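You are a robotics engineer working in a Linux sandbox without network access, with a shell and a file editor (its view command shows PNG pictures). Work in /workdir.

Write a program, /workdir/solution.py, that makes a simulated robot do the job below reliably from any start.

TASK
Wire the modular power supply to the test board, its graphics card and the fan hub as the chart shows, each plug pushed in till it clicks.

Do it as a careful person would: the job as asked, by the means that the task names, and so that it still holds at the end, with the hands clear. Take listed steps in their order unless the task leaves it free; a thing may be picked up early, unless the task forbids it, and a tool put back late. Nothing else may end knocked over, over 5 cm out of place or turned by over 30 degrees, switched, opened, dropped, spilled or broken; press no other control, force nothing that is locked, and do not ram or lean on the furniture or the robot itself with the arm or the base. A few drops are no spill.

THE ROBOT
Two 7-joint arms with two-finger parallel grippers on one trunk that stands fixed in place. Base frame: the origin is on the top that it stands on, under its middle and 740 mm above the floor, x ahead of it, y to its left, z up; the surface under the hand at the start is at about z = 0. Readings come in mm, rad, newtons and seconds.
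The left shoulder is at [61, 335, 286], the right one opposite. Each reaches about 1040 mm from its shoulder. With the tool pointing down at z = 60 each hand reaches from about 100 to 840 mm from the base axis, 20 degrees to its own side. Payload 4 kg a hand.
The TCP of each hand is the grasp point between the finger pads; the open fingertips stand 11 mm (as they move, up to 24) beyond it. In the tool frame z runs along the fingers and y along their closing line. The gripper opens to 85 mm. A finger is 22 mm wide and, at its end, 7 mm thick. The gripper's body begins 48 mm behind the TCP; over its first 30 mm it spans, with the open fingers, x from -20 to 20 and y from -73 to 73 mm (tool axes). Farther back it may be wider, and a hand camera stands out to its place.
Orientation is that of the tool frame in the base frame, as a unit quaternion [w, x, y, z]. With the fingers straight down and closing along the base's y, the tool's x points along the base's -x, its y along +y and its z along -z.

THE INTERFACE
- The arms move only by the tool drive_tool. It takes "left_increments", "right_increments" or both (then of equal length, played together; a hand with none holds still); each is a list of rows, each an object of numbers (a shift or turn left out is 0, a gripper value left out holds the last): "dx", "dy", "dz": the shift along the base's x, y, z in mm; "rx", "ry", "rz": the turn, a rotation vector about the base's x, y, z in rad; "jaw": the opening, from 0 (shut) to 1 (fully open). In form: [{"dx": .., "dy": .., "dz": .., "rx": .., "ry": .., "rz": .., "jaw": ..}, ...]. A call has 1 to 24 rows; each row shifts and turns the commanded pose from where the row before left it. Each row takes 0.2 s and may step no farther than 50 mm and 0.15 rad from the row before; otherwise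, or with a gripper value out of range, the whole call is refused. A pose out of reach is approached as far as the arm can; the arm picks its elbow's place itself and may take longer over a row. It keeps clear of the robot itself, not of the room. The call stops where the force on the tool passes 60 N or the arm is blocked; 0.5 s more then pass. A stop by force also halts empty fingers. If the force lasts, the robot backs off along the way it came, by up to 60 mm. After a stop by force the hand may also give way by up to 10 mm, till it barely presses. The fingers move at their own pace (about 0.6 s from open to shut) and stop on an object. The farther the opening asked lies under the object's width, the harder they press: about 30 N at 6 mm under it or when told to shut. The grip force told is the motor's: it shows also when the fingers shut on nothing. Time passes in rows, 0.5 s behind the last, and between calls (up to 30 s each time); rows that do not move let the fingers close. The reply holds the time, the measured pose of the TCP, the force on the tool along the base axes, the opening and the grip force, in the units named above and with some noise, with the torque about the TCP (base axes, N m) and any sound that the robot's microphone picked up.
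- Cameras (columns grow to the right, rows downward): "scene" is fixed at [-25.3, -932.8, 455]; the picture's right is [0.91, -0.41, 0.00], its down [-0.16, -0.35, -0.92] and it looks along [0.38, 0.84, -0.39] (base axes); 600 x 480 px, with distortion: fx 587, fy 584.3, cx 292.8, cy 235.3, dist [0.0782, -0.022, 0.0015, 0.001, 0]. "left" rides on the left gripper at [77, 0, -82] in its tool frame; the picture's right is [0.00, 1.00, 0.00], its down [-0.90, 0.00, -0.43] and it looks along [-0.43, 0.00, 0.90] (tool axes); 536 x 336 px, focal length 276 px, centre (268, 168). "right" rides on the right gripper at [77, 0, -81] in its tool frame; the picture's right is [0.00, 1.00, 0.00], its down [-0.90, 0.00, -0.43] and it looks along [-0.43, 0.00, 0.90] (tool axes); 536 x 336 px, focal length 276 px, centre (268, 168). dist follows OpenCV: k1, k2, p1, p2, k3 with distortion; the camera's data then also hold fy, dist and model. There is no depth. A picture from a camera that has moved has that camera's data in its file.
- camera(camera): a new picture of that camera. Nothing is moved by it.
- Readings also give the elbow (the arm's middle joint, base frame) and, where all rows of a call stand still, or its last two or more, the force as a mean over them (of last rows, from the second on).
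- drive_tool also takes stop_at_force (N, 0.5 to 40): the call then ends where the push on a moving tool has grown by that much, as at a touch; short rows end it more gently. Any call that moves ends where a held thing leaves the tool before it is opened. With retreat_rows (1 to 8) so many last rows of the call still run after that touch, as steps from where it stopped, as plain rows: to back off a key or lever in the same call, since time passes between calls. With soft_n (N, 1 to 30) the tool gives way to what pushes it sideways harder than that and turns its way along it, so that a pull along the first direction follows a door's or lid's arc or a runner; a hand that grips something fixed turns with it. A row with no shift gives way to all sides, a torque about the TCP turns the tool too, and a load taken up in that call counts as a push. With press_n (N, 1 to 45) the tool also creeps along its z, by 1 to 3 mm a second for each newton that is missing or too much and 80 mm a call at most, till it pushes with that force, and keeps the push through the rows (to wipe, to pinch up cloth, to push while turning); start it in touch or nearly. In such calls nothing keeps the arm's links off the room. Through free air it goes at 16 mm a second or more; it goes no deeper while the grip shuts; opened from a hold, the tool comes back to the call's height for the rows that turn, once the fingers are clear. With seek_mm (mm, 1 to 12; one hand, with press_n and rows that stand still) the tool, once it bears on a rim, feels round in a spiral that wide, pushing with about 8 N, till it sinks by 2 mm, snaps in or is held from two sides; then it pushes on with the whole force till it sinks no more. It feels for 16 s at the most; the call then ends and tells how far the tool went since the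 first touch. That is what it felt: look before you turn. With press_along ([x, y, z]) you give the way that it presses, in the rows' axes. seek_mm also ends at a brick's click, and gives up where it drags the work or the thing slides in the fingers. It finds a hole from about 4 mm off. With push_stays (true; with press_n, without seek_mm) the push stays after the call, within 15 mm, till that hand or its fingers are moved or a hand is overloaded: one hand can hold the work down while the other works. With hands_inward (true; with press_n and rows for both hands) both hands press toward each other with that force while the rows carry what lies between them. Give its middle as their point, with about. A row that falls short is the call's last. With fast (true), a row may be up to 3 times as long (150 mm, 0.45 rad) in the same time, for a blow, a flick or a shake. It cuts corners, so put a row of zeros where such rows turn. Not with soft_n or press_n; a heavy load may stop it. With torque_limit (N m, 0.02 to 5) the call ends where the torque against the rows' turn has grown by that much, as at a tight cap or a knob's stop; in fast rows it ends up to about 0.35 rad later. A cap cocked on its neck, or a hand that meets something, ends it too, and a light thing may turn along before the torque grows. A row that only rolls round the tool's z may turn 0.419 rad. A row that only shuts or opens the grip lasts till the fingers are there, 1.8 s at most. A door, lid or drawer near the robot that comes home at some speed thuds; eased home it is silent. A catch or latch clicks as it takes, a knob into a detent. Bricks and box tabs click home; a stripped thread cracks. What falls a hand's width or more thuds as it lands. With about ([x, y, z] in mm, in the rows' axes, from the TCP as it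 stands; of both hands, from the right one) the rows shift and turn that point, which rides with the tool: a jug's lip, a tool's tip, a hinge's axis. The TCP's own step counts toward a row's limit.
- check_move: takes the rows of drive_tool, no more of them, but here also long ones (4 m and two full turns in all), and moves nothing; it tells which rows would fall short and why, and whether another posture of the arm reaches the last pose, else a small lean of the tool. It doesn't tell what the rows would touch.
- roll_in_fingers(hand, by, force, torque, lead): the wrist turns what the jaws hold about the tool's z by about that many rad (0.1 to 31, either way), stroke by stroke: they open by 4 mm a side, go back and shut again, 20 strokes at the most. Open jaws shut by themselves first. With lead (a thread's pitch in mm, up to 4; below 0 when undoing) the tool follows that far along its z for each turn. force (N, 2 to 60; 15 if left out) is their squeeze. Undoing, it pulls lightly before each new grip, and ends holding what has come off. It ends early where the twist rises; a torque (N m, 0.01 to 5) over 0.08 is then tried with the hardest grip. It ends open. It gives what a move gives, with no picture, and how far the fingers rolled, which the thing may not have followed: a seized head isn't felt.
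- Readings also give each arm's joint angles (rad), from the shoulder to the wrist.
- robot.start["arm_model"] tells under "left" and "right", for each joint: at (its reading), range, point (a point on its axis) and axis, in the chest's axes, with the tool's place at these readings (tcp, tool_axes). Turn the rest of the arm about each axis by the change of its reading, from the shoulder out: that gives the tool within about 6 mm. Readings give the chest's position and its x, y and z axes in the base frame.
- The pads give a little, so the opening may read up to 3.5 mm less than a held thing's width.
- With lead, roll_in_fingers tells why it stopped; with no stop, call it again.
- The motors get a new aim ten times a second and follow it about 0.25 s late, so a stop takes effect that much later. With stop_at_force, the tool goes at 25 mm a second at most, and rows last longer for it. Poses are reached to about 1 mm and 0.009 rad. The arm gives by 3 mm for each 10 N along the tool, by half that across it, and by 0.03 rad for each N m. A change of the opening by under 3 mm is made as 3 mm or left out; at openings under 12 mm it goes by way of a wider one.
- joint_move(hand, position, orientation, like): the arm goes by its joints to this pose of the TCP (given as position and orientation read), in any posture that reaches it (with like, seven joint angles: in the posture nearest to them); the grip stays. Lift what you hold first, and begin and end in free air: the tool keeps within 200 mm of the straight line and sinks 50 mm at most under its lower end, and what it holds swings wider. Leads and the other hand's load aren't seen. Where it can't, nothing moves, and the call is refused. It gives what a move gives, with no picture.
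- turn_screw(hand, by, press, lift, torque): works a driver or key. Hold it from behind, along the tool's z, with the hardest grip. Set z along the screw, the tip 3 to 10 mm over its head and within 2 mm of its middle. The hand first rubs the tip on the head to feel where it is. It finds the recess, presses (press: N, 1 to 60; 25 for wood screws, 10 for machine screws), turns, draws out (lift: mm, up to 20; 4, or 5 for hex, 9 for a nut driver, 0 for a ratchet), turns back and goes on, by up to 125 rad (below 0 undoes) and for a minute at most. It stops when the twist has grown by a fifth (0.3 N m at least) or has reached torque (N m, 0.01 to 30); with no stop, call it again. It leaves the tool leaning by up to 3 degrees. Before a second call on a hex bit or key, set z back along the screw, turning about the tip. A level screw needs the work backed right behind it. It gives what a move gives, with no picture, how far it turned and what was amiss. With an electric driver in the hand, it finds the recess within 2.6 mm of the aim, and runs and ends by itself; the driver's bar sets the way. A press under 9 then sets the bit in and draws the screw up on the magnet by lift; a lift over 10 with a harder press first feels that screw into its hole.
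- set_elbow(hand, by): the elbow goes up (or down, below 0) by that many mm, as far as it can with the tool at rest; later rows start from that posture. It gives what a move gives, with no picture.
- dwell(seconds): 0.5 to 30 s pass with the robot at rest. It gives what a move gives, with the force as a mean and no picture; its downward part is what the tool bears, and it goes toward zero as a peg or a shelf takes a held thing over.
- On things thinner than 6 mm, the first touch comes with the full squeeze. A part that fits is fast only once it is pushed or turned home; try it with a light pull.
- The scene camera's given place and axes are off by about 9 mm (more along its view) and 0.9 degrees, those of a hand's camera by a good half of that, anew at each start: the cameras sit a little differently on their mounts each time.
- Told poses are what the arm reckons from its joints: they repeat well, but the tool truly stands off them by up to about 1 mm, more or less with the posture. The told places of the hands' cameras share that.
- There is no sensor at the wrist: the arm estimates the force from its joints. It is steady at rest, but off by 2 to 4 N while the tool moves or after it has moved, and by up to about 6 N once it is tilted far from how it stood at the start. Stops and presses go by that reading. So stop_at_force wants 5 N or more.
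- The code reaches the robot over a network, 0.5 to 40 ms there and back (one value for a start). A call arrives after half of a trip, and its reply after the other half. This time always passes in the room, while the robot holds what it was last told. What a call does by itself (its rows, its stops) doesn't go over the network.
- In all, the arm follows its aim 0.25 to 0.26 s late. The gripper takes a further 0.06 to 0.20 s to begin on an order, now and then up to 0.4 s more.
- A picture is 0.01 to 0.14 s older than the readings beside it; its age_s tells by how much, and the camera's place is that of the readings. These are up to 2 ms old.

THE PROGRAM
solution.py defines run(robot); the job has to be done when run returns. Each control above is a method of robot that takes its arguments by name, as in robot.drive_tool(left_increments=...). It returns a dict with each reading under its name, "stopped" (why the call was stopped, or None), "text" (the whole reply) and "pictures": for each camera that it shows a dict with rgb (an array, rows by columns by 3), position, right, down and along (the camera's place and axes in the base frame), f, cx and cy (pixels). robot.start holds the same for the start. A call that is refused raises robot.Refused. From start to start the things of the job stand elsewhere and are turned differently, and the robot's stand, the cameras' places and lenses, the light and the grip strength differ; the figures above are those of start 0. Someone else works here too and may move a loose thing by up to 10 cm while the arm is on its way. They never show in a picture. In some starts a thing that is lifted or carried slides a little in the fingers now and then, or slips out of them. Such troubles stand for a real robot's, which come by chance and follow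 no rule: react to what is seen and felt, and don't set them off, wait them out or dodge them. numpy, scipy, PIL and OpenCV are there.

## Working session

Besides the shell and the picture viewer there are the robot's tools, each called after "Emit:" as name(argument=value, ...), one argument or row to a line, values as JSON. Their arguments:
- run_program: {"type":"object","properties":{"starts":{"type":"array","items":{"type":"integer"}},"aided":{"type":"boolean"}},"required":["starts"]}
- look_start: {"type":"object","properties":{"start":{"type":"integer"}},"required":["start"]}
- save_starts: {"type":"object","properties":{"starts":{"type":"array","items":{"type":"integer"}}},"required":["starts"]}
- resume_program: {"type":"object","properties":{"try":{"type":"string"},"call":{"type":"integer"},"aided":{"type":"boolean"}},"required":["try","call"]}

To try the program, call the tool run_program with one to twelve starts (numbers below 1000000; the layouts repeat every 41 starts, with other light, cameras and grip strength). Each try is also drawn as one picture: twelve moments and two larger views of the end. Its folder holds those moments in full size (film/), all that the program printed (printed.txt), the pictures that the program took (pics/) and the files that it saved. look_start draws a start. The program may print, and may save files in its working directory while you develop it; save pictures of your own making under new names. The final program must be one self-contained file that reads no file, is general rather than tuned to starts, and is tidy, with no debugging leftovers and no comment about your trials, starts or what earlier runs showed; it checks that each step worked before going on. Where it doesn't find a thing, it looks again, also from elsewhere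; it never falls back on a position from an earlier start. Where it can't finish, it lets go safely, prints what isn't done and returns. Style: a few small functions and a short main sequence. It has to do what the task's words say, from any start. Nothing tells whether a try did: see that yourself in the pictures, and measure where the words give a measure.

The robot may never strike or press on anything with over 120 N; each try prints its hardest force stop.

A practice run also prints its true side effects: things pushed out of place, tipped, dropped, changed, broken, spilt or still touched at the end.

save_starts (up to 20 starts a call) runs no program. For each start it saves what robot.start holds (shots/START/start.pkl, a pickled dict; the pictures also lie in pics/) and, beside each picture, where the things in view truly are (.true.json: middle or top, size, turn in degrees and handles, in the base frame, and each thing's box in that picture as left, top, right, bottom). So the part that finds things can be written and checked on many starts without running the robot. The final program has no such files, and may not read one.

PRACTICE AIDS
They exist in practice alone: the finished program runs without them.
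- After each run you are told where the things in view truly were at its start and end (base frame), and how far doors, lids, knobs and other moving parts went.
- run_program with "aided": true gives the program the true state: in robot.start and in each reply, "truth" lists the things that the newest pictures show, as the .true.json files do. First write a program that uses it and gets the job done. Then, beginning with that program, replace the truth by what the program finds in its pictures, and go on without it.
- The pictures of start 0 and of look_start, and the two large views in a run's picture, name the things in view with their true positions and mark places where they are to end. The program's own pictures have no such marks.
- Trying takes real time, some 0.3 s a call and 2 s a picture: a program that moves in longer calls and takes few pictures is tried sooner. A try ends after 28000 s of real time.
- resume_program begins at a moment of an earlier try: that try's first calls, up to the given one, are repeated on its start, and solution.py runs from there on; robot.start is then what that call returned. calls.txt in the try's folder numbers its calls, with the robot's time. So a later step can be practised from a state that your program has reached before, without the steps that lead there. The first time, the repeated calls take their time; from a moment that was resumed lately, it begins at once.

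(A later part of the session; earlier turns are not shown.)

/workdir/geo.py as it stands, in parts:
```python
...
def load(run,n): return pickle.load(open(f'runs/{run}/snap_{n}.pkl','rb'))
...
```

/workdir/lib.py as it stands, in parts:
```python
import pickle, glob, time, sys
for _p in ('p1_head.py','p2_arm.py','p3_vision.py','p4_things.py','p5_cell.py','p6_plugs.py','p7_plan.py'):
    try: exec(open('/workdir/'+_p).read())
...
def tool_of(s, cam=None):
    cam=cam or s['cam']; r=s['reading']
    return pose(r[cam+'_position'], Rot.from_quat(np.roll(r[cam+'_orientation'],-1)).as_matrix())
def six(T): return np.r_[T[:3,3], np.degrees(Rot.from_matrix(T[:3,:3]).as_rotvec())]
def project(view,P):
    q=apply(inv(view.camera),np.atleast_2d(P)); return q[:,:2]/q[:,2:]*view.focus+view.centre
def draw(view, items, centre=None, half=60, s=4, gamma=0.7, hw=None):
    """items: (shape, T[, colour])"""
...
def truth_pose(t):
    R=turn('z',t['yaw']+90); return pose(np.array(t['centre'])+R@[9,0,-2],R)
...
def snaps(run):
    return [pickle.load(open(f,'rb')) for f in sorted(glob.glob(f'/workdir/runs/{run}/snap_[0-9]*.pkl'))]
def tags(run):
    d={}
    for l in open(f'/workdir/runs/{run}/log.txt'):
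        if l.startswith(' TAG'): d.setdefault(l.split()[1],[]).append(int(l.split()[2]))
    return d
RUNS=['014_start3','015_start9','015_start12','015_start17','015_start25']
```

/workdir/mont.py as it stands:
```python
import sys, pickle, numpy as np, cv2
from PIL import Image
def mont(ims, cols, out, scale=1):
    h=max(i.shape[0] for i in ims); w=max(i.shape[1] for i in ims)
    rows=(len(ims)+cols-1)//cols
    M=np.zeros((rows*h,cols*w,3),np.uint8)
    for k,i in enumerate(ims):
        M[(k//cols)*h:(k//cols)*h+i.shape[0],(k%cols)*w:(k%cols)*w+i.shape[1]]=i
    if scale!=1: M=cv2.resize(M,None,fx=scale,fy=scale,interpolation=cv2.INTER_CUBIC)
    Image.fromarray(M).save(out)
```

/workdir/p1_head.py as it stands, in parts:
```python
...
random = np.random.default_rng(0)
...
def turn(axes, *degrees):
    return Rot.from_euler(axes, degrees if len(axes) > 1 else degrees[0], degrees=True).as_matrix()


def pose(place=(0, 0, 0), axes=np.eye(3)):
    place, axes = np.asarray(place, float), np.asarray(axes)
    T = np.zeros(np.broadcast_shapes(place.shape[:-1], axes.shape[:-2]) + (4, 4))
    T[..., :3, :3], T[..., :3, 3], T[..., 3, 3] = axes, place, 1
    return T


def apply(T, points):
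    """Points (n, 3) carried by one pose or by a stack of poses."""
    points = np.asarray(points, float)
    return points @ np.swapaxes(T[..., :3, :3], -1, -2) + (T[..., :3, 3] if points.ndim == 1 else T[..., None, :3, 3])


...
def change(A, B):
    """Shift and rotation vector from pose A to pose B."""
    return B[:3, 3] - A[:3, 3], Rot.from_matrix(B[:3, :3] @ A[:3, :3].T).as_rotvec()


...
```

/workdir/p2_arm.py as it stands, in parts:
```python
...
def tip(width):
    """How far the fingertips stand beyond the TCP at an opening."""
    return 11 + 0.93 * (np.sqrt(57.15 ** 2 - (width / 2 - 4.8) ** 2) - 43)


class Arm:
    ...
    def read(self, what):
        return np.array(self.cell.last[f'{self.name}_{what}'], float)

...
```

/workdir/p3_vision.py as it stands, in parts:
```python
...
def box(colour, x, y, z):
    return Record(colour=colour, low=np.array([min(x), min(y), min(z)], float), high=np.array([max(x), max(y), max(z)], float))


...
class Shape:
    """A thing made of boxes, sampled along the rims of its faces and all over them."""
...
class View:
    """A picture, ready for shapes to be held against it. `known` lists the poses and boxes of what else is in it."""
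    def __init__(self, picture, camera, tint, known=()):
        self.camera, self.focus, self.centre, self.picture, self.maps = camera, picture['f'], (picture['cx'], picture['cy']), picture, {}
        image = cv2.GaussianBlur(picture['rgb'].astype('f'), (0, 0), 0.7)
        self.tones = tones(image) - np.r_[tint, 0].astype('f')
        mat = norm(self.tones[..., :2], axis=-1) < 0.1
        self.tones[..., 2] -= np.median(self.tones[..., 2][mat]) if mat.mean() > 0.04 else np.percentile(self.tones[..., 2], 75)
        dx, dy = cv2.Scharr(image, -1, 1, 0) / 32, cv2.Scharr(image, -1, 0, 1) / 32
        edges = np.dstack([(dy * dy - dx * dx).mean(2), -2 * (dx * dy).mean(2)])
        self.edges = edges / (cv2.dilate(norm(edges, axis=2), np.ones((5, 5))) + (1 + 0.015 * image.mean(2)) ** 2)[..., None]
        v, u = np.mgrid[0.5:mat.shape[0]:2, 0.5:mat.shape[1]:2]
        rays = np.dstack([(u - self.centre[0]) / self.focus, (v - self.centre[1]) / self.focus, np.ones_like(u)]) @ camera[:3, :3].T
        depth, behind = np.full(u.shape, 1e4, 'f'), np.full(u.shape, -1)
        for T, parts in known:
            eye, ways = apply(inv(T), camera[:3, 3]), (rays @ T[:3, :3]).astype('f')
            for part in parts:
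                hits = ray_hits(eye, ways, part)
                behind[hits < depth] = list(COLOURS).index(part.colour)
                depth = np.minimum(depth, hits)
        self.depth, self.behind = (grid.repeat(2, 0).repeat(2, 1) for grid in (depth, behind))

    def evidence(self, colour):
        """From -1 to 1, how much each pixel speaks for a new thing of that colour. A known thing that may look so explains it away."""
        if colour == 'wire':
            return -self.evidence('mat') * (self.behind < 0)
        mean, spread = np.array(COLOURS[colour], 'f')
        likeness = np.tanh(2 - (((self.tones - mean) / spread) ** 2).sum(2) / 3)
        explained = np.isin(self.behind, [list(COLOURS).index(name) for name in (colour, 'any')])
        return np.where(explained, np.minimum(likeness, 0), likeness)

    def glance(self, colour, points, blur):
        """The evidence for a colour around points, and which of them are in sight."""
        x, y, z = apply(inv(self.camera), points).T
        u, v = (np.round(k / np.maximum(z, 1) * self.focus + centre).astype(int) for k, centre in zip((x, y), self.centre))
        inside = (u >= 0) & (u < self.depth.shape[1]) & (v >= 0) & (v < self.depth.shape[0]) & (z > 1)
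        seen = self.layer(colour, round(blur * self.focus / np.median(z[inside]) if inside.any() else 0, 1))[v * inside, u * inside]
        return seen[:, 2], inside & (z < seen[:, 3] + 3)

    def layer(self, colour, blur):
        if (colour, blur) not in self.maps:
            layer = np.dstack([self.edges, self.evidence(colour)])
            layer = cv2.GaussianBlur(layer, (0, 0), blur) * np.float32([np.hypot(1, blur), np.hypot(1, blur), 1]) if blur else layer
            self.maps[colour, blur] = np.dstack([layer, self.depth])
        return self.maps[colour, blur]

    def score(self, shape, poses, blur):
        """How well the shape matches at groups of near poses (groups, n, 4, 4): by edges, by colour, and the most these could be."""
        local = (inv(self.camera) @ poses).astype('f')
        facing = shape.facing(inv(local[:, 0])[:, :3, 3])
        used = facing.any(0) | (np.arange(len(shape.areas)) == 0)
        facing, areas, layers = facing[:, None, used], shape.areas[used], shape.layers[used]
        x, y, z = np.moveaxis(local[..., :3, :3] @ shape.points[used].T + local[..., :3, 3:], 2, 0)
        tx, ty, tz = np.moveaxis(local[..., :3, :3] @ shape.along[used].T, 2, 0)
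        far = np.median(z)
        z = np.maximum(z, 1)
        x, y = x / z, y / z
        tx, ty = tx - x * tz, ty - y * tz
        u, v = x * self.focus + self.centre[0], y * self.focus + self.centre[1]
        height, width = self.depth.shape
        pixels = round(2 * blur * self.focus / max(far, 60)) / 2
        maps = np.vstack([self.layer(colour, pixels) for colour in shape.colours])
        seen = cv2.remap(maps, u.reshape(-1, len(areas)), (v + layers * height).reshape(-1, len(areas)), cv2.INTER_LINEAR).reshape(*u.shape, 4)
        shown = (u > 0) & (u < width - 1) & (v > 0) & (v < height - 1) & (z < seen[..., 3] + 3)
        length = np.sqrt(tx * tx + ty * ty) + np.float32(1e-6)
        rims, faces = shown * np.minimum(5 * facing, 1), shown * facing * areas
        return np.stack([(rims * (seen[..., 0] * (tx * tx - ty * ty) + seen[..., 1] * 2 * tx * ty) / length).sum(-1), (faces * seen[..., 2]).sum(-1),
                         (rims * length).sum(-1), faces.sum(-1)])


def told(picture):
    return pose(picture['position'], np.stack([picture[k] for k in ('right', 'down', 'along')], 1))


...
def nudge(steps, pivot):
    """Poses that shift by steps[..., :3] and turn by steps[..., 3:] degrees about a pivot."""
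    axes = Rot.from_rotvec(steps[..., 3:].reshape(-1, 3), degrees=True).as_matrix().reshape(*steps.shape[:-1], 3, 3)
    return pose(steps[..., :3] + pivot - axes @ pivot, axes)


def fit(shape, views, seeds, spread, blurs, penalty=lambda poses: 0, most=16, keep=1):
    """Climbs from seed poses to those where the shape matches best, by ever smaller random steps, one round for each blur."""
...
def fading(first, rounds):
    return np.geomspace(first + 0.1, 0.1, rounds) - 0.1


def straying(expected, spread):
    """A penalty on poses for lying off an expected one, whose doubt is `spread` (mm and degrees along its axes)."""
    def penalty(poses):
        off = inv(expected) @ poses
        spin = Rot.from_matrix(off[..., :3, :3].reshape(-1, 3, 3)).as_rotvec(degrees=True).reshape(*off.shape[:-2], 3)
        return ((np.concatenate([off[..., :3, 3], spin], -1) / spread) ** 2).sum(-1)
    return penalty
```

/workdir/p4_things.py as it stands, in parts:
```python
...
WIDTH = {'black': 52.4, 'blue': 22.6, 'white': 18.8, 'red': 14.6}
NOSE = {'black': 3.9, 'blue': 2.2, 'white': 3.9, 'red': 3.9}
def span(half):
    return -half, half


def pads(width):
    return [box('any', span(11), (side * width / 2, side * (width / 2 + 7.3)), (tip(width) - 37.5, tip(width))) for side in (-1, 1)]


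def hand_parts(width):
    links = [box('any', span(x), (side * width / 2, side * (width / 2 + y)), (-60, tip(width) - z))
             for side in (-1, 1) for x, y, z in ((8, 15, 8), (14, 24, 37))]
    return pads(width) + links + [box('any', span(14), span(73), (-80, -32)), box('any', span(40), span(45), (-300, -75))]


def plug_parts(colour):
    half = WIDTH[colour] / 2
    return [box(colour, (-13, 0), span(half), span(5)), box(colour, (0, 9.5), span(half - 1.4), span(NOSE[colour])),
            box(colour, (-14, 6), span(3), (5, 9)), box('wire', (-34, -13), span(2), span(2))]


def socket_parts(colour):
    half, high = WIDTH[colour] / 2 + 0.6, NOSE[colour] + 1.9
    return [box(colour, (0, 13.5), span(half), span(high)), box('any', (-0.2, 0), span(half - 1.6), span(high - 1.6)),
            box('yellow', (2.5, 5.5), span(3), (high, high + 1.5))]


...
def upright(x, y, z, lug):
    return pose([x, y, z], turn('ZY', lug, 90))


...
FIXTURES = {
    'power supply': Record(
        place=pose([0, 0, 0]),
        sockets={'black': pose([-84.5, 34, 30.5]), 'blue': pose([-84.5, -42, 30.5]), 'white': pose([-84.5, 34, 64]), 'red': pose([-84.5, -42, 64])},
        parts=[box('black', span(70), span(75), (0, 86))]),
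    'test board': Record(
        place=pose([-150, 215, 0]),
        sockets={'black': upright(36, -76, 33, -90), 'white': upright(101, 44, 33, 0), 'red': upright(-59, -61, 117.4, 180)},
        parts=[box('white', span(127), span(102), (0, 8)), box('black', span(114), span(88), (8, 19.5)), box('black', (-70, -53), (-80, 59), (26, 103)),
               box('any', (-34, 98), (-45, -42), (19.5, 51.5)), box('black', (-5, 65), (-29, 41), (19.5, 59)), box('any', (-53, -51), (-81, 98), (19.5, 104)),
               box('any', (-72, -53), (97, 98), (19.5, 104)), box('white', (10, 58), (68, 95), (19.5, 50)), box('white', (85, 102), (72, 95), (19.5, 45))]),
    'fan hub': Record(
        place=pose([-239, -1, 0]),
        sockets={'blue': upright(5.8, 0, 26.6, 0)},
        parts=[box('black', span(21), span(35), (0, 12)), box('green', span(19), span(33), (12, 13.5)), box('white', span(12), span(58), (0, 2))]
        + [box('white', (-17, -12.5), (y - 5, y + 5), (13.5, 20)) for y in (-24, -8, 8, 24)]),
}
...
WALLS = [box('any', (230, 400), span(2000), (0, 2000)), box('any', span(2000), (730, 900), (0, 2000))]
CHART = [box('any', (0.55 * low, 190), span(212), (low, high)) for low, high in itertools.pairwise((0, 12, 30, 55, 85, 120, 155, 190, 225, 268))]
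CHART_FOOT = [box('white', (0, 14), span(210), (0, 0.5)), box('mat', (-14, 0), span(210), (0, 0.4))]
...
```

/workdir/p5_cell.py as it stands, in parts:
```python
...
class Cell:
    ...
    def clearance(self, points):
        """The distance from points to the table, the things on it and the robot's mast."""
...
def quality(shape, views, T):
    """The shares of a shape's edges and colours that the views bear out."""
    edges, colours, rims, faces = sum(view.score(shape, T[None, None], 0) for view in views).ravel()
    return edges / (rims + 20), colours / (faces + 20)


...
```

View /workdir/v/a.png

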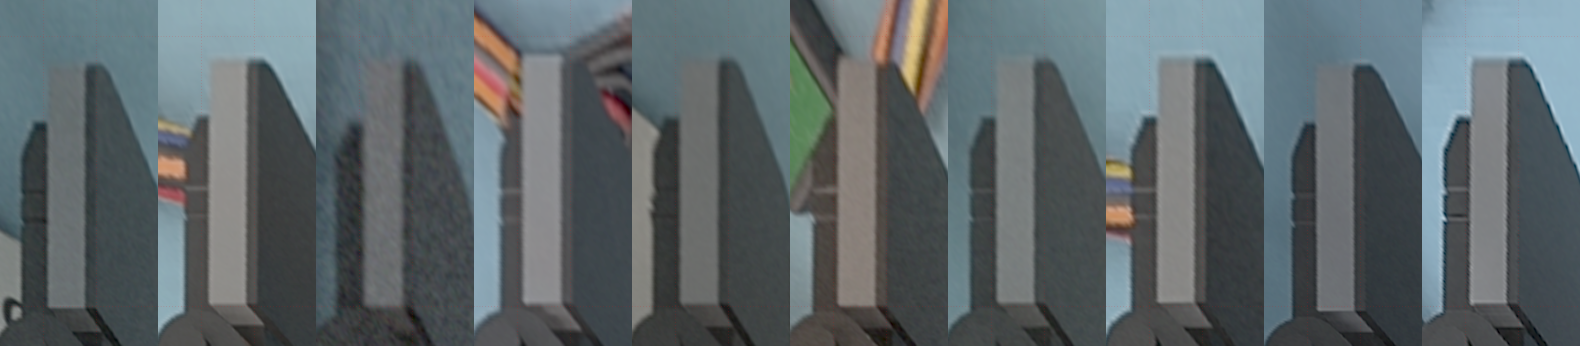

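```bash
cd /workdir && python3 - <<'E'
s=open('p4_things.py').read()
s=s.replace("""    return [box('any', span(11), (side * width / 2, side * (width / 2 + 7.3)), (tip(width) - 37.5, tip(width))) for side in (-1, 1)]""",
"""    return [box('any', span(11), side * (width / 2 + np.array(layer)), (tip(width) - 37.2, tip(width)))
            for side in (-1, 1) for layer in ((0.15, 1.6), (1.6, 6.75))]""")
open('p4_things.py','w').write(s)
E
cat > t5.py <<'E'
exec(open('/workdir/lib.py').read())
SL=pickle.load(open('sift.pkl','rb')); print(tip(85.2))
E=[]
for (run,cam),L in SL.items():
    S=[s for s in snaps(run) if s['cam']==cam]
    for k in (0,6):
        L0=inv(tool_of(S[0]))@told(S[0]['pic'])
        seeds = nudge(random.normal(size=(400, 6)) * [4, 4, 6, 0, 0, 0], np.zeros(3))
        f,W=fit(Shape(pads(85.2),2),[View(s['pic'],L0,(0,0)) for s in S[k:k+3]],seeds,[1,1,1,.2,.2,.2],fading(1.5,24),straying(pose(),[6,6,6,.4,.4,.4]))
        L1=inv(f[0])@L0; D=L@inv(L1); e=np.r_[apply(D,[0,0,10])-[0,0,10],six(D)[3:]]; E.append(e)
        if k==0: print(run,cam,e,W[0].round(), 'true rot',six(L@inv(L0))[3:])
print(np.mean(E,0),np.std(E,0))
E
time python3 t5.py
```

```text
10.873086110460633
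014_start3 left [-0.4  -0.17 -0.3  -0.12 -0.12  0.07] 1095.0 true rot [-0.21 -0.28 -0.2 ]
014_start3 right [-0.14  0.28  0.29 -0.06  0.36  0.07] 923.0 true rot [-0.2   0.32  0.12]
015_start9 left [-0.15  0.03 -0.01  0.01  0.06 -0.02] 953.0 true rot [ 0.19  0.04 -0.39]
015_start9 right [ 0.33  0.41  0.09 -0.22  0.38 -0.07] 1016.0 true rot [-0.15  0.2  -0.15]
015_start12 left [-0.08  0.08  0.29 -0.15  0.02 -0.1 ] 1100.0 true rot [-0.21 -0.29 -0.04]
015_start12 right [-0.28 -0.03 -0.13  0.14 -0.31  0.14] 1085.0 true rot [ 0.62 -0.46 -0.23]
015_start17 left [-0.15 -0.03  0.48  0.33 -0.1   0.16] 1091.0 true rot [ 0.26 -0.2   0.27]
015_start17 right [-0.64  0.04  0.92 -0.01  0.18  0.14] 1040.0 true rot [ 0.12  0.08 -0.26]
015_start25 left [-0.08  0.6  -0.71  0.29  0.01  0.21] 1033.0 true rot [ 0.18 -0.07 -0.08]
015_start25 right [-0.12  0.04  0.08 -0.05 -0.29 -0.03] 1103.0 true rot [-0.24 -0.41  0.01]
[-0.17  0.11  0.1   0.02  0.03  0.05] [0.24 0.22 0.42 0.15 0.23 0.09]
real	0m26.578s
user	0m24.256s
sys	0m4.140s
```

```bash
cd /workdir && cat >> lib.py <<'E'
def tune(parts, obs, step=1., rng=2., rounds=2, skip=(), sym=()):
    """obs: list of (view, T). coordinate search on the bounds of each box"""
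    def score(ps):
        sh=Shape(ps,step); return sum(v.score(sh,T[None,None],0.15)[0].item() for v,T in obs)
    for r in range(rounds):
        for i,p in enumerate(parts):
            for side in ('low','high'):
                for k in range(3):
                    if (i,side,k) in skip: continue
                    a=getattr(p,side); x0=a[k]; ds=np.linspace(-rng,rng,9)/(1+r*1.5); sc=[]
                    for d in ds:
                        a[k]=x0+d; sc.append(score(parts) if (p.high>p.low).all() else -1e9)
                    a[k]=x0+ds[np.argmax(np.array(sc)-1e-3*abs(ds)*sc[4])]
    for p in parts: print(p.colour,np.c_[p.low,p.high].round(1).tolist())
E
cat > t6.py <<'E'
exec(open('/workdir/lib.py').read())
SL=pickle.load(open('sift.pkl','rb'))
TAG={'power supply':['psu'],'test board':['b24','b8','gpu'],'fan hub':['hub']}
ST_={('power supply',c):'psu' for c in WIDTH}; ST_.update({('test board','black'):'b24',('test board','white'):'b8',('test board','red'):'gpu',('fan hub','blue'):'hub'})
obs={}; sock={}; ims=[]
for run in RUNS:
    A=snaps(run); st=A[-1]['state']; tg=tags(run)
    def view(n):
        s=A[n]; T=tool_of(s); return View(s['pic'],T@SL[run,s['cam']],st['tint'][s['cam']],[(T,hand_parts(85))])
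    line=''
    for name,fx in FIXTURES.items():
        V={n:view(n) for t in TAG[name] for n in tg.get(t,[])}
        sh=Shape(fx.parts,2 if name=='fan hub' else 5)
        T=fit(sh,list(V.values()),st['things'][name][0],[1,1,0,0,0,.3],fading(3,12))[0][0]
        obs.setdefault(name,[]).extend((v,T) for v in V.values()); line+=f'{name} {six(T)[[0,1,5]]} '
        for c,S in fx.sockets.items():
            vs=[V[n] for n in tg.get(ST_[name,c],[])]; ss=Shape(socket_parts(c),1.)
            F=fit(ss,vs,T@S@nudge(random.normal(size=(100,6))*[1,1,1,0,0,0],np.zeros(3)),[1,1,1,0,0,0],fading(.6,10),most=4)[0][0]
            sock.setdefault((name,c),[]).append((inv(T)@F)[:3,3]); obs.setdefault((name,c),[]).extend((v,F) for v in vs)
            if run=='015_start17': ims+=[draw(v,[(ss,F)],F[:3,3],25,4,.6,50) for v in vs[:2]]
    print(run,line)
for k,a in sock.items(): print(k,np.median(a,0),np.std(a,0),FIXTURES[k[0]].sockets[k[1]][:3,3])
mont(ims,4,'v/a.png')
if len(sys.argv)>1:
  for k in sock: print(k); tune(socket_parts(k[1]),obs[k],1.,1.)
  for name,fx in FIXTURES.items(): print(name); tune(fx.parts[:-3*len(fx.sockets)],obs[name][::2],2 if name=='fan hub' else 5,4)
E
time python3 t6.py tune
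```

```text
bash:  3331 Killed                     python3 t6.py tune

real	0m48.432s
user	0m21.588s
sys	0m12.291s
```

View /workdir/v/a.png

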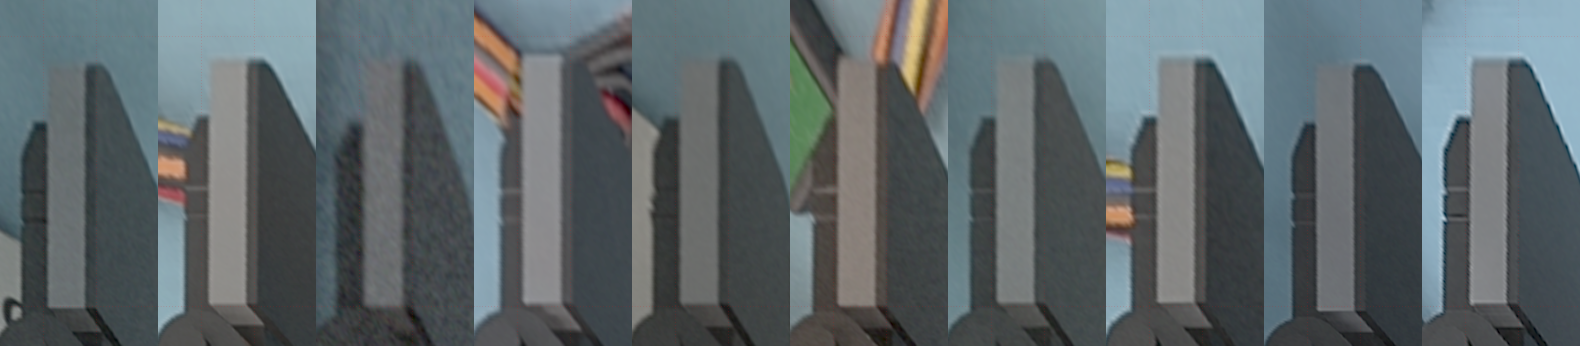

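```bash
cd /workdir && free -m | head -2; python3 - <<'E'
s=open('p3_vision.py').read()
a=s.index("    def layer("); b=s.index("    def score(")
s=s[:a]+'''    def layers(self, colours, blur):
        """Blurred maps of edges, colour and depth, one under the other for the colours."""
        if self.maps[0] != (colours, blur):
            soft = lambda image: cv2.GaussianBlur(image, (0, 0), blur) if blur else image
            edges = soft(self.edges) * np.float32(np.hypot(1, blur))
            self.maps = (colours, blur), np.vstack([np.dstack([edges, soft(self.evidence(colour)), self.depth]) for colour in colours])
        return self.maps[1]

'''+s[b:]
s=s.replace("picture, {}","picture, (None,)")
s=s.replace("""        maps = np.vstack([self.layer(colour, pixels) for colour in shape.colours])
""","""        maps = self.layers(shape.colours, pixels)
""").replace("self.layer(colour, round(","self.layers([colour], round(")
s=s.replace("np.full(u.shape, -1)","np.full(u.shape, -1, np.int8)")
s=s.replace("np.tanh(2 - (((self.tones - mean) / spread) ** 2).sum(2) / 3)","np.tanh(2 - (self.tones - mean) ** 2 @ spread ** -2 / 3)")
open('p3_vision.py','w').write(s)
E
sed -i 's/^RUNS=.*/RUNS=["014_start3","015_start9","015_start12","015_start17","015_start25"]/' lib.py; rm -f v/a.png; time python3 t6.py tune
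```

```text
               total        used        free      shared  buff/cache   available
Mem:            3984         254        3819          13          68        3730
014_start3 power supply [462.38 -91.35  -0.23] test board [310.99 122.46  -0.2 ] fan hub [220.96 -92.41   0.65] 
015_start9 power supply [ 411.45 -191.8    -0.65] test board [260.97  22.12  -0.08] fan hub [ 171.25 -192.97   -0.15] 
015_start12 power supply [ 412.77 -241.49   -0.25] test board [260.99 -27.45  -0.07] fan hub [ 171.55 -243.06    0.06] 
015_start17 power supply [ 513.48 -143.29   -0.2 ] test board [361.42  73.16   0.35] fan hub [ 271.23 -144.01    0.18] 
015_start25 power supply [ 361.94 -241.81   -0.37] test board [211.   -27.64  -0.12] fan hub [ 120.6  -242.99   -0.07] 
('power supply', 'black') [-83.13  34.22  28.75] [0.39 0.18 0.3 ] [-84.5  34.   30.5]
('power supply', 'blue') [-84.16 -42.03  29.91] [0.84 0.25 0.37] [-84.5 -42.   30.5]
('power supply', 'white') [-83.8   34.2   63.47] [0.36 0.17 0.16] [-84.5  34.   64. ]
('power supply', 'red') [-83.86 -41.92  63.48] [0.84 0.2  0.64] [-84.5 -42.   64. ]
('test board', 'black') [ 36.14 -76.6   29.65] [0.3  0.65 0.92] [ 36. -76.  33.]
('test board', 'white') [101.01  44.52  32.62] [0.13 0.33 0.48] [101.  44.  33.]
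('test board', 'red') [-59.59 -60.55 116.02] [0.48 0.46 1.13] [-59.  -61.  117.4]
('fan hub', 'blue') [ 5.96 -0.03 24.87] [0.19 0.52 0.96] [ 5.8  0.  26.6]
('power supply', 'black')
black [[0.0, 13.4], [-26.7, 26.8], [-5.6, 4.6]]
any [[-0.2, -0.1], [-25.2, 25.0], [-3.1, 4.4]]
yellow [[3.9, 4.1], [-3.2, 3.3], [7.2, 7.4]]
('power supply', 'blue')
blue [[0.0, 13.6], [-11.6, 11.8], [-4.6, 4.0]]
any [[-0.2, 0.0], [-9.6, 11.6], [-2.2, 3.0]]
yellow [[1.1, 4.9], [-2.9, 2.9], [4.1, 4.5]]
('power supply', 'white')
white [[0.0, 13.4], [-9.8, 9.8], [-5.6, 5.4]]
any [[-0.2, -0.1], [-8.2, 9.5], [-5.2, 4.4]]
yellow [[3.9, 4.1], [-3.0, 3.1], [7.0, 7.0]]
('power supply', 'red')
red [[0.2, 13.2], [-7.6, 7.9], [-5.8, 5.8]]
any [[-0.1, 0.0], [-6.2, 6.0], [-3.5, 4.2]]
yellow [[3.9, 4.1], [-3.6, 3.2], [7.2, 7.4]]
('test board', 'black')
black [[0.0, 12.4], [-27.0, 27.0], [-5.8, 5.6]]
any [[-0.4, 0.0], [-26.6, 26.6], [-4.2, 5.5]]
yellow [[1.5, 4.1], [-3.0, 3.0], [6.9, 7.0]]
('test board', 'white')
white [[0.2, 12.5], [-10.0, 10.0], [-5.7, 5.7]]
any [[0.2, 0.2], [-9.8, 9.8], [-5.6, 5.6]]
yellow [[2.4, 4.1], [-4.4, 4.4], [7.0, 7.0]]
('test board', 'red')
red [[0.4, 12.8], [-7.8, 7.6], [-5.6, 5.7]]
any [[-0.1, 0.4], [-7.6, 7.6], [-4.6, 5.4]]
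yellow [[2.7, 4.2], [-3.3, 3.9], [7.0, 7.0]]
('fan hub', 'blue')
blue [[1.0, 13.2], [-11.6, 11.8], [-3.8, 4.0]]
any [[-0.7, -0.3], [-10.2, 10.3], [-2.9, 2.8]]
yellow [[1.9, 4.1], [-3.4, 3.1], [5.3, 5.4]]
power supply
black [[-70.4, 68.6], [-76.0, 73.0], [0.8, 84.6]]
test board
white [[-127.0, 128.0], [-101.6, 101.6], [5.6, 8.0]]
black [[-113.6, 114.0], [-88.6, 87.0], [8.0, 19.5]]
black [[-70.0, -55.0], [-80.6, 59.8], [26.0, 103.4]]
any [[-34.0, 98.0], [-45.4, -41.6], [22.9, 51.5]]
black [[-5.0, 65.0], [-27.6, 42.0], [19.5, 58.6]]
any [[-51.2, -51.0], [-80.4, 92.4], [20.5, 104.6]]
any [[-72.0, -52.0], [95.4, 96.4], [19.5, 105.0]]
white [[10.0, 59.4], [65.6, 96.0], [19.5, 50.4]]
white [[84.6, 99.6], [72.0, 90.6], [19.5, 46.4]]
fan hub
black [[-22.0, 21.0], [-35.0, 35.4], [-2.4, 12.0]]
green [[-20.2, 19.0], [-33.0, 34.4], [13.4, 13.5]]
white [[-11.6, 11.4], [-57.6, 57.4], [0.6, 2.0]]
white [[-15.4, -10.9], [-29.0, -19.0], [16.1, 18.6]]
white [[-15.0, -10.9], [-13.0, -3.0], [13.5, 18.6]]
white [[-15.0, -10.9], [3.0, 13.0], [16.1, 18.6]]
white [[-15.0, -10.9], [19.0, 29.0], [16.1, 18.6]]
real	3m10.833s
user	3m10.835s
sys	0m2.019s
```

```bash
cd /workdir && python3 - <<'E'
s=open('p4_things.py').read()
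s=s.replace("""    half, high = WIDTH[colour] / 2 + 0.6, NOSE[colour] + 1.9
    return [box(colour, (0, 13.5), span(half), span(high)), box('any', (-0.2, 0), span(half - 1.6), span(high - 1.6)),
            box('yellow', (2.5, 5.5), span(3), (high, high + 1.5))]""","""    half, high = WIDTH[colour] / 2 + 0.5, NOSE[colour] + 1.8
    return [box(colour, (0, 13), span(half), span(high)), box('any', (-0.05, 0), span(half - 1.5), span(high - 1.5)),
            box('yellow', (1.5, 4.1), span(3.1), (high, high + 1.4))]""")
s=s.replace("pose([-84.5, 34, 30.5]), 'blue': pose([-84.5, -42, 30.5]), 'white': pose([-84.5, 34, 64]), 'red': pose([-84.5, -42, 64])","pose([-83.3, 35, 30]), 'blue': pose([-83.3, -41, 30]), 'white': pose([-83.3, 35, 64]), 'red': pose([-83.3, -41, 64])")
s=s.replace("span(70), span(75), (0, 86)","span(70), span(74.5), (0, 85)")
s=s.replace("place=pose([-150, 215, 0])","place=pose([-151, 215.5, 0])").replace("place=pose([-239, -1, 0])","place=pose([-241, 0, 0])")
s=s.replace("upright(36, -76, 33, -90), 'white': upright(101, 44, 33, 0), 'red': upright(-59, -61, 117.4, 180)","upright(36, -76.3, 32.5, -90), 'white': upright(101, 44.5, 32.5, 0), 'red': upright(-59.5, -60.6, 116.5, 180)")
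s=s.replace("box('white', span(127), span(102), (0, 8)), box('black', span(114), span(88), (8, 19.5)), box('black', (-70, -53), (-80, 59), (26, 103))","box('white', span(127.5), span(101.6), (0, 8)), box('black', span(114), span(88), (8, 19.5)), box('black', (-70, -53), (-80.5, 60), (26, 103.4))")
s=s.replace("(-45, -42), (19.5, 51.5)), box('black', (-5, 65), (-29, 41), (19.5, 59)), box('any', (-53, -51), (-81, 98), (19.5, 104))","(-45.4, -41.6), (19.5, 51.5)), box('black', (-5, 65), (-28, 42), (19.5, 58.6)), box('any', (-53, -51), (-80.5, 95), (19.5, 104.6))")
s=s.replace("box('any', (-72, -53), (97, 98), (19.5, 104)), box('white', (10, 58), (68, 95), (19.5, 50)), box('white', (85, 102), (72, 95), (19.5, 45))","box('any', (-72, -52), (95, 96.5), (19.5, 105)), box('any', (-20, 60), (68, 96), (19.5, 50)), box('white', (85, 100), (72, 92), (19.5, 46))")
s=s.replace("upright(5.8, 0, 26.6, 0)","upright(6, 0, 26, 0)").replace("box('black', span(21), span(35), (0, 12)), box('green', span(19), span(33), (12, 13.5)), box('white', span(12), span(58), (0, 2))","box('black', span(21.2), span(35.2), (0, 12)), box('green', span(19), span(33), (12, 13)), box('white', span(11.5), span(57.5), (0, 2))").replace("(-17, -12.5), (y - 5, y + 5), (13.5, 20))","(-15.3, -10.9), (y - 5, y + 5), (13, 18.6))")
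s=s.replace("span(212)","span(235)")
open('p4_things.py','w').write(s)
s=open('t6.py').read()
s=s.replace("ims+=[draw(v,[(ss,F)],F[:3,3],25,4,.6,50) for v in vs[:2]]","ims+=[draw(v,[(ss,T@S)],F[:3,3],25,4,.5,50) for v in vs[:2]]").replace("if run=='015_start17'","if run=='015_start12'")
open('t6.py','w').write(s)
E
time python3 t6.py
```

```text
014_start3 power supply [461.59 -92.6   -0.29] test board [310.99 122.33  -0.15] fan hub [220.84 -92.39   0.14] 
015_start9 power supply [ 411.68 -192.66   -0.36] test board [261.01  22.06   0.  ] fan hub [ 171.18 -192.97   -0.07] 
015_start12 power supply [ 411.92 -242.54   -0.22] test board [261.1  -27.6   -0.06] fan hub [ 171.25 -243.06   -0.09] 
015_start17 power supply [ 512.43 -144.69   -0.42] test board [361.41  73.08   0.37] fan hub [ 271.14 -143.99   -0.08] 
015_start25 power supply [ 361.5  -242.5    -0.12] test board [211.07 -27.78  -0.07] fan hub [ 120.67 -242.85   -0.08] 
('power supply', 'black') [-82.79  35.36  29.12] [0.25 0.09 0.3 ] [-83.3  35.   30. ]
('power supply', 'blue') [-83.42 -40.76  30.23] [0.23 0.15 0.28] [-83.3 -41.   30. ]
('power supply', 'white') [-83.33  35.45  63.57] [0.27 0.13 0.14] [-83.3  35.   64. ]
('power supply', 'red') [-83.19 -40.8   63.77] [0.2  0.13 0.15] [-83.3 -41.   64. ]
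('test board', 'black') [ 36.01 -76.3   29.75] [0.23 0.62 1.09] [ 36.  -76.3  32.5]
('test board', 'white') [100.91  44.56  32.51] [0.11 0.32 0.5 ] [101.   44.5  32.5]
('test board', 'red') [-59.73 -60.43 115.7 ] [0.29 0.44 0.88] [-59.5 -60.6 116.5]
('fan hub', 'blue') [ 6.18  0.14 25.26] [0.24 0.38 0.84] [ 6.  0. 26.]
real	0m34.445s
user	0m35.296s
sys	0m1.367s
```

View /workdir/v/a.png

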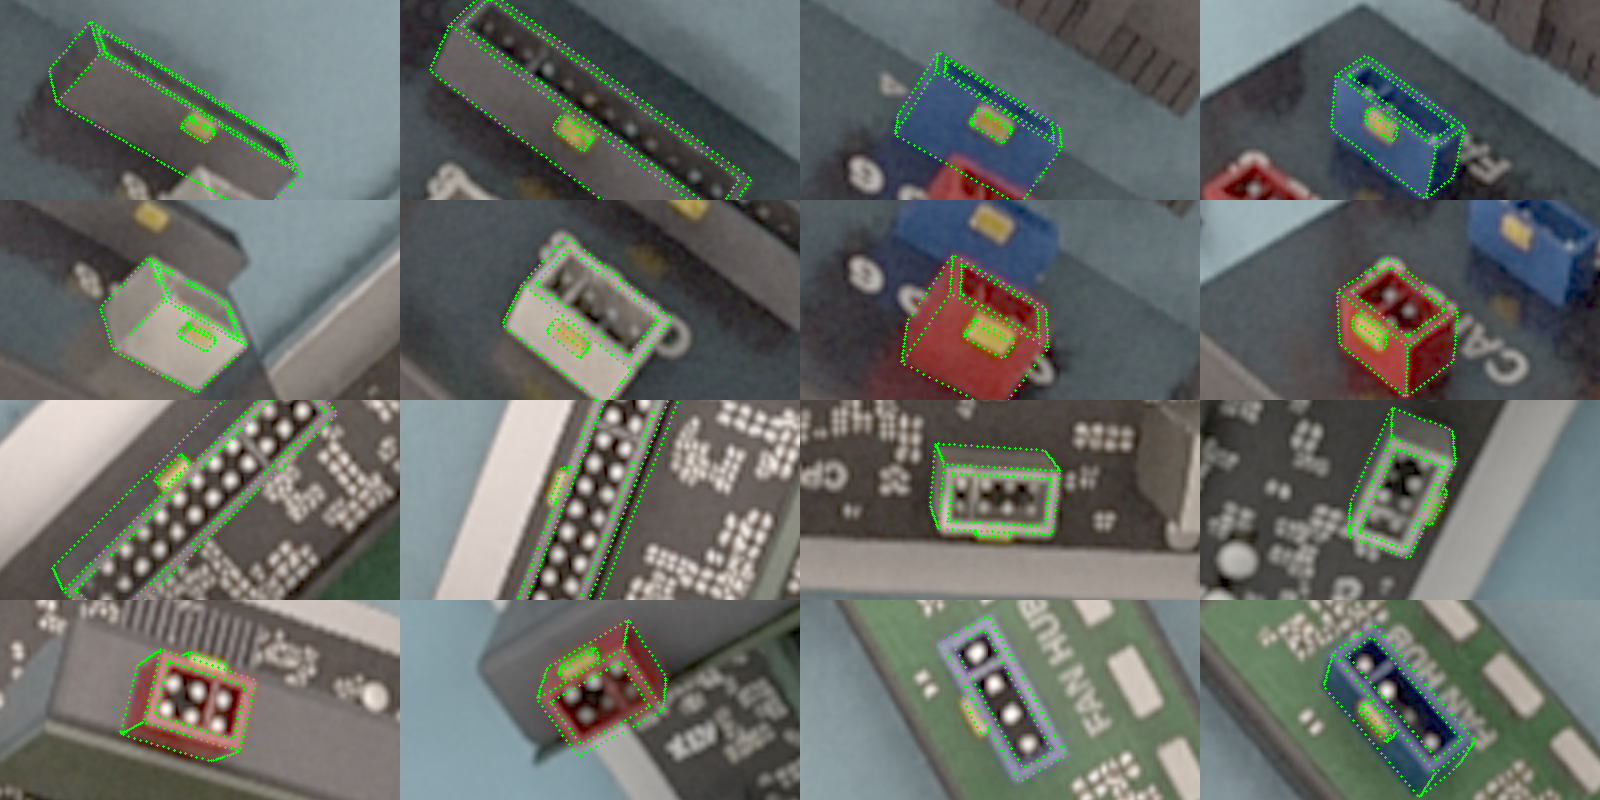

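```bash
cd /workdir && sed -i "s/'black': pose(\[-83.3, 35, 30\]), 'blue': pose(\[-83.3, -41, 30\]), 'white': pose(\[-83.3, 35, 64\]), 'red': pose(\[-83.3, -41, 64\])/'black': pose([-83.3, 35.3, 30]), 'blue': pose([-83.3, -40.8, 30]), 'white': pose([-83.3, 35.3, 63.8]), 'red': pose([-83.3, -40.8, 63.8])/" p4_things.py && cat > p6_plugs.py <<'E'


# ---------------------------------------------------------------- finding plugs

PLUGS = {colour: Shape(plug_parts(colour), 2 if colour != 'black' else 2.5) for colour in WIDTH}
HEART = np.array([-3., 0, 1])


def spots(cell, colour, views, low, high, step):
    """The points between two corners at which the views agree best on a lump of a plug's colour."""
    points = np.mgrid[tuple(slice(a, b, step) for a, b in zip(low, high))].reshape(3, -1).T.astype(float)
    evidence, seen = np.array([view.glance(colour, points, 4.5) for view in views]).transpose(1, 0, 2)
    votes = ((evidence + 1) * seen).sum(0) / np.maximum(seen.sum(0), 2) - 0.002 * points[:, 2]
    best = np.argsort(-votes)[:3000]
    best = best[(votes[best] > 0.6) & (cell.clearance(points[best]) > 1)]
    found = []
    while len(best) and len(found) < 6:
        near = norm(points[best] - points[best[0]], axis=1) < 14 + WIDTH[colour] / 2
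        top = best[near & (votes[best] > votes[best[0]] - 0.2)]
        found.append((points[top].mean(0), votes[best[0]]))
        best = best[~near]
    return found


def fit_plug(colour, views, spot):
    """The pose of the plug at a spot, however it lies, and by how much that beats the plug turned over or round."""
    shape, n = PLUGS[colour], 1500
    axes = np.concatenate([Rot.random(n // 2, random).as_matrix(), turn('ZYX', *(random.normal(size=(3, n // 2)) * [[500], [10], [20]]))])
    seeds = pose(spot + random.normal(size=(n, 3)) * 2, axes) @ pose(-HEART)
    sunk = lambda poses: 3 * np.minimum(apply(poses, [[0, 0, 0], [-30, 0, 0], [9, 0, 0]])[..., 2] - 2.5, 0).min(-1) ** 2
    spread = [1, 1, 1, 4, 4, 2 + 30 / WIDTH[colour]]
    best = fit(shape, views, seeds, spread, fading(2.2, 10), sunk, most=40, keep=4)[0][0]
    flips = [nudge(np.array([0, 0, 0, roll, 0, 0.]), np.zeros(3)) @ pose([-3.5 * (end > 0), 0, 0], turn('z', end)) for roll in (0, 90, 180, 270) for end in (0, 180)]
    poses, worths = fit(shape, views, best @ flips, spread, fading(1.2, 14), sunk, keep=8)
    rivals = [worth for T, worth in zip(poses, worths) if norm(change(T, poses[0])[1]) > 0.6]
    return poses[0], 1 - max(rivals, default=0) / max(worths[0], 1)
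E
python3 - <<'E'
s=open('/workdir/p1_head.py').read()
s=s.replace("degrees if len(axes) > 1 else degrees[0], degrees=True)","np.stack(np.broadcast_arrays(*degrees), -1), degrees=True)")
open('/workdir/p1_head.py','w').write(s)
E
cat >> lib.py <<'E'
class FakeCell(Cell):
    def __init__(self, things): self.things=things
def rview(s, state=None):
    st=state or s['state']; T=tool_of(s)
    return View(s['pic'],T@st['lens'][s['cam']],st['tint'][s['cam']],[t for n,t in st['things'].items() if n!='unseen']+[(tool_of(s,c),hand_parts(s['reading'][c+'_width'])) for c in ('left','right')])
E
cat > t7.py <<'E'
exec(open('/workdir/lib.py').read())
SL=pickle.load(open('sift.pkl','rb')); ims=[]; obs={}
print(turn('z',30).shape)
for run in RUNS:
    A=snaps(run); st=A[-1]['state']; tg=tags(run); st['lens']={c:SL[run,c] for c in ('left','right')}
    for n,f in FIXTURES.items(): st['things'][n]=(st['things'][n][0],f.parts)
    cell=FakeCell(st['things'])
    H=[rview(s,st) for s in A[:6]]
    tr={}
    for s in A[:6]:
        for t in s['truth']:
            if 'plug' in t['name']: tr[t['name'].split()[0],tuple(t['centre'])]=truth_pose(t)
    for c in WIDTH:
        T=[T for (k,_),T in tr.items() if k==c]; t0=time.time()
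        sp=spots(cell,c,H,(100,-600,6),(600,560,130),5)
        txt=' '.join(f'{v:.2f}/{min(norm(p-apply(t,HEART)) for t in T):.0f}' for p,v in sp)
        V=[rview(A[n],st) for n in tg[c]][:2]; aim=min(T,key=lambda t:norm(project(V[0],t[:3,3])[0]-[268,140])); t1=time.time()
        p=spots(cell,c,V,aim[:3,3]-[25,25,5],aim[:3,3]+25,2)[0][0]
        F,m=fit_plug(c,V,p)
        print(run[4:],c,txt,'|',six(inv(aim)@F).round(1),round(m,2),np.round(quality(PLUGS[c],V,F),2),round(t1-t0,1),round(time.time()-t1,1))
        if run=='015_start12': ims+=[draw(v,[(PLUGS[c],F)],F[:3,3],33,6,.6,33) for v in V]
mont(ims,4,'v/a.png')
E
time python3 t7.py
```

```text
(1, 3, 3)Traceback (most recent call last):
  File "/workdir/t7.py", line 17, in <module>
    V=[rview(A[n],st) for n in tg[c]][:2]; aim=min(T,key=lambda t:norm(project(V[0],t[:3,3])[0]-[268,140])); t1=time.time()
                                               ~~~^^^^^^^^^^^^^^^^^^^^^^^^^^^^^^^^^^^^^^^^^^^^^^^^^^^^^^^^^
  File "/workdir/t7.py", line 17, in <lambda>
    V=[rview(A[n],st) for n in tg[c]][:2]; aim=min(T,key=lambda t:norm(project(V[0],t[:3,3])[0]-[268,140])); t1=time.time()
                                                                       ~~~~~~~^^^^^^^^^^^^^^
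  File "<string>", line 14, in project
  File "<string>", line 38, in apply
ValueError: matmul: Input operand 1 has a mismatch in its core dimension 0, with gufunc signature (n?,k),(k,m?)->(n?,m?) (size 3 is different from 4)

real	0m1.152s
user	0m1.447s
sys	0m0.136s
```

```bash
cd /workdir && python3 - <<'E'
s=open('/workdir/p1_head.py').read()
s=s.replace("    return Rot.from_euler(axes, np.stack(np.broadcast_arrays(*degrees), -1), degrees=True).as_matrix()","    angles = np.stack(np.broadcast_arrays(*degrees), -1)\n    return Rot.from_euler(axes, angles.reshape(-1, len(axes)), degrees=True).as_matrix().reshape(*angles.shape[:-1], 3, 3)")
open('/workdir/p1_head.py','w').write(s)
E
time python3 t7.py
```

```text
(3, 3)
start3 black 1.89/13 1.89/15 1.78/44 1.73/49 1.61/100 1.59/252 | [ 0.4 -0.3 -0.1 -0.7 -0.6 -0.2] 0.07 [0.34 0.81] 0.4 1.7
start3 blue 1.81/8 1.73/8 1.65/31 1.52/31 1.19/56 1.04/57 | [ 0.5 -0.6  0.4  0.  -1.5 -0.6] 0.17 [0.36 0.75] 0.4 1.5
start3 white 1.81/8 1.78/10 1.64/30 1.52/34 1.49/287 1.46/216 | [ 0.5 -0.5  0.7  1.2 -1.  -1. ] 0.19 [0.36 0.77] 0.4 1.4
start3 red 1.69/8 1.64/7 1.47/27 1.45/29 1.13/48 1.05/50 | [ 0.4 -0.4 -0.   1.1 -0.5 -0.6] 0.17 [0.4  0.82] 0.3 1.4
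start9 black 1.92/13 1.88/13 1.80/44 1.75/42 1.40/430 1.40/82 | [-0.1 -0.2 -0.  -1.1 -0.4 -0.7] 0.09 [0.32 0.86] 0.4 1.7
start9 blue 1.85/8 1.83/12 1.71/42 1.70/33 1.52/56 1.44/57 | [-0.  -0.2 -0.  -0.1 -2.2 -0.1] 0.16 [0.36 0.82] 0.4 1.6
start9 white 1.85/5 1.82/6 1.58/112 1.55/121 1.54/226 1.52/111 | [ 0.5  0.2 -0.5  0.1  3.3 -0.2] 0.18 [0.38 0.87] 0.4 1.5
start9 red 1.50/3 1.49/6 1.20/29 0.85/29 0.76/53 0.70/52 | [-0.   0.5 -0.5  1.   0.3 -1.1] 0.15 [0.39 0.82] 0.4 1.4
start12 black 1.87/14 1.83/15 1.71/45 1.68/48 1.50/182 1.20/311 | [ 0.2 -0.4 -0.4 -0.  -0.2 -0.1] 0.06 [0.26 0.75] 0.4 1.8
start12 blue 1.89/9 1.88/9 1.82/33 1.70/33 1.61/57 1.35/81 | [ 0.6 -0.7 -0.4  1.1 -1.7 -0.3] 0.13 [0.28 0.87] 0.4 1.6
start12 white 1.80/5 1.78/5 1.41/227 1.39/188 1.38/239 1.36/236 | [ 0.2 -0.1 -0.3  0.7 -1.8  0.1] 0.21 [0.37 0.81] 0.4 1.5
start12 red 1.45/4 1.43/7 1.13/32 0.81/36 0.77/52 0.75/498 | [-0.7  0.6  0.   2.7  0.2 -0.4] 0.12 [0.43 0.89] 0.4 1.5
start17 black 1.90/13 1.89/10 1.73/40 1.72/236 1.65/43 1.24/76 | [ 0.  -1.6 -0.  -0.8 -0.9 -0.7] 0.08 [0.31 0.83] 0.4 1.9
start17 blue 1.54/16 1.33/41 0.92/73 0.74/284 0.71/107 0.68/133 | [ 0.  -0.8  1.3  0.4 -1.6 -0. ] 0.13 [0.31 0.8 ] 0.4 1.6
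start17 white 1.81/8 1.78/9 1.67/227 1.67/30 1.66/30 1.59/214 | [-0.3  0.7 -0.   1.   2.7  0.3] 0.2 [0.33 0.77] 0.4 1.5
start17 red 1.53/9 1.49/7 1.33/33 1.32/28 0.87/55 0.78/54 | [-0.6  1.   0.3  2.6  0.5  0.7] 0.17 [0.37 0.86] 0.4 1.4
start25 black 1.90/13 1.86/15 1.83/43 1.69/49 1.59/332 1.51/84 | [-0.3 -0.2 -0.4 -0.7 -0.3 -0.3] 0.07 [0.33 0.85] 0.4 1.8
start25 blue 1.90/11 1.89/10 1.78/35 1.75/39 1.62/135 1.54/56 | [-0.2  0.5  0.7  0.2 -2.6  1.3] 0.11 [0.21 0.75] 0.4 1.6
start25 white 1.79/5 1.78/4 1.46/190 1.43/338 1.40/217 1.38/188 | [ 0.1 -0.4  0.1  0.4  3.3  0.4] 0.19 [0.35 0.89] 0.4 1.5
start25 red 1.50/6 1.49/5 1.14/25 1.10/32 0.80/93 0.72/184 | [ 0.1  0.7  0.9  1.8 -1.3 -1.4] 0.19 [0.39 0.87] 0.3 1.4
real	0m41.570s
user	0m46.849s
sys	0m1.778s
```

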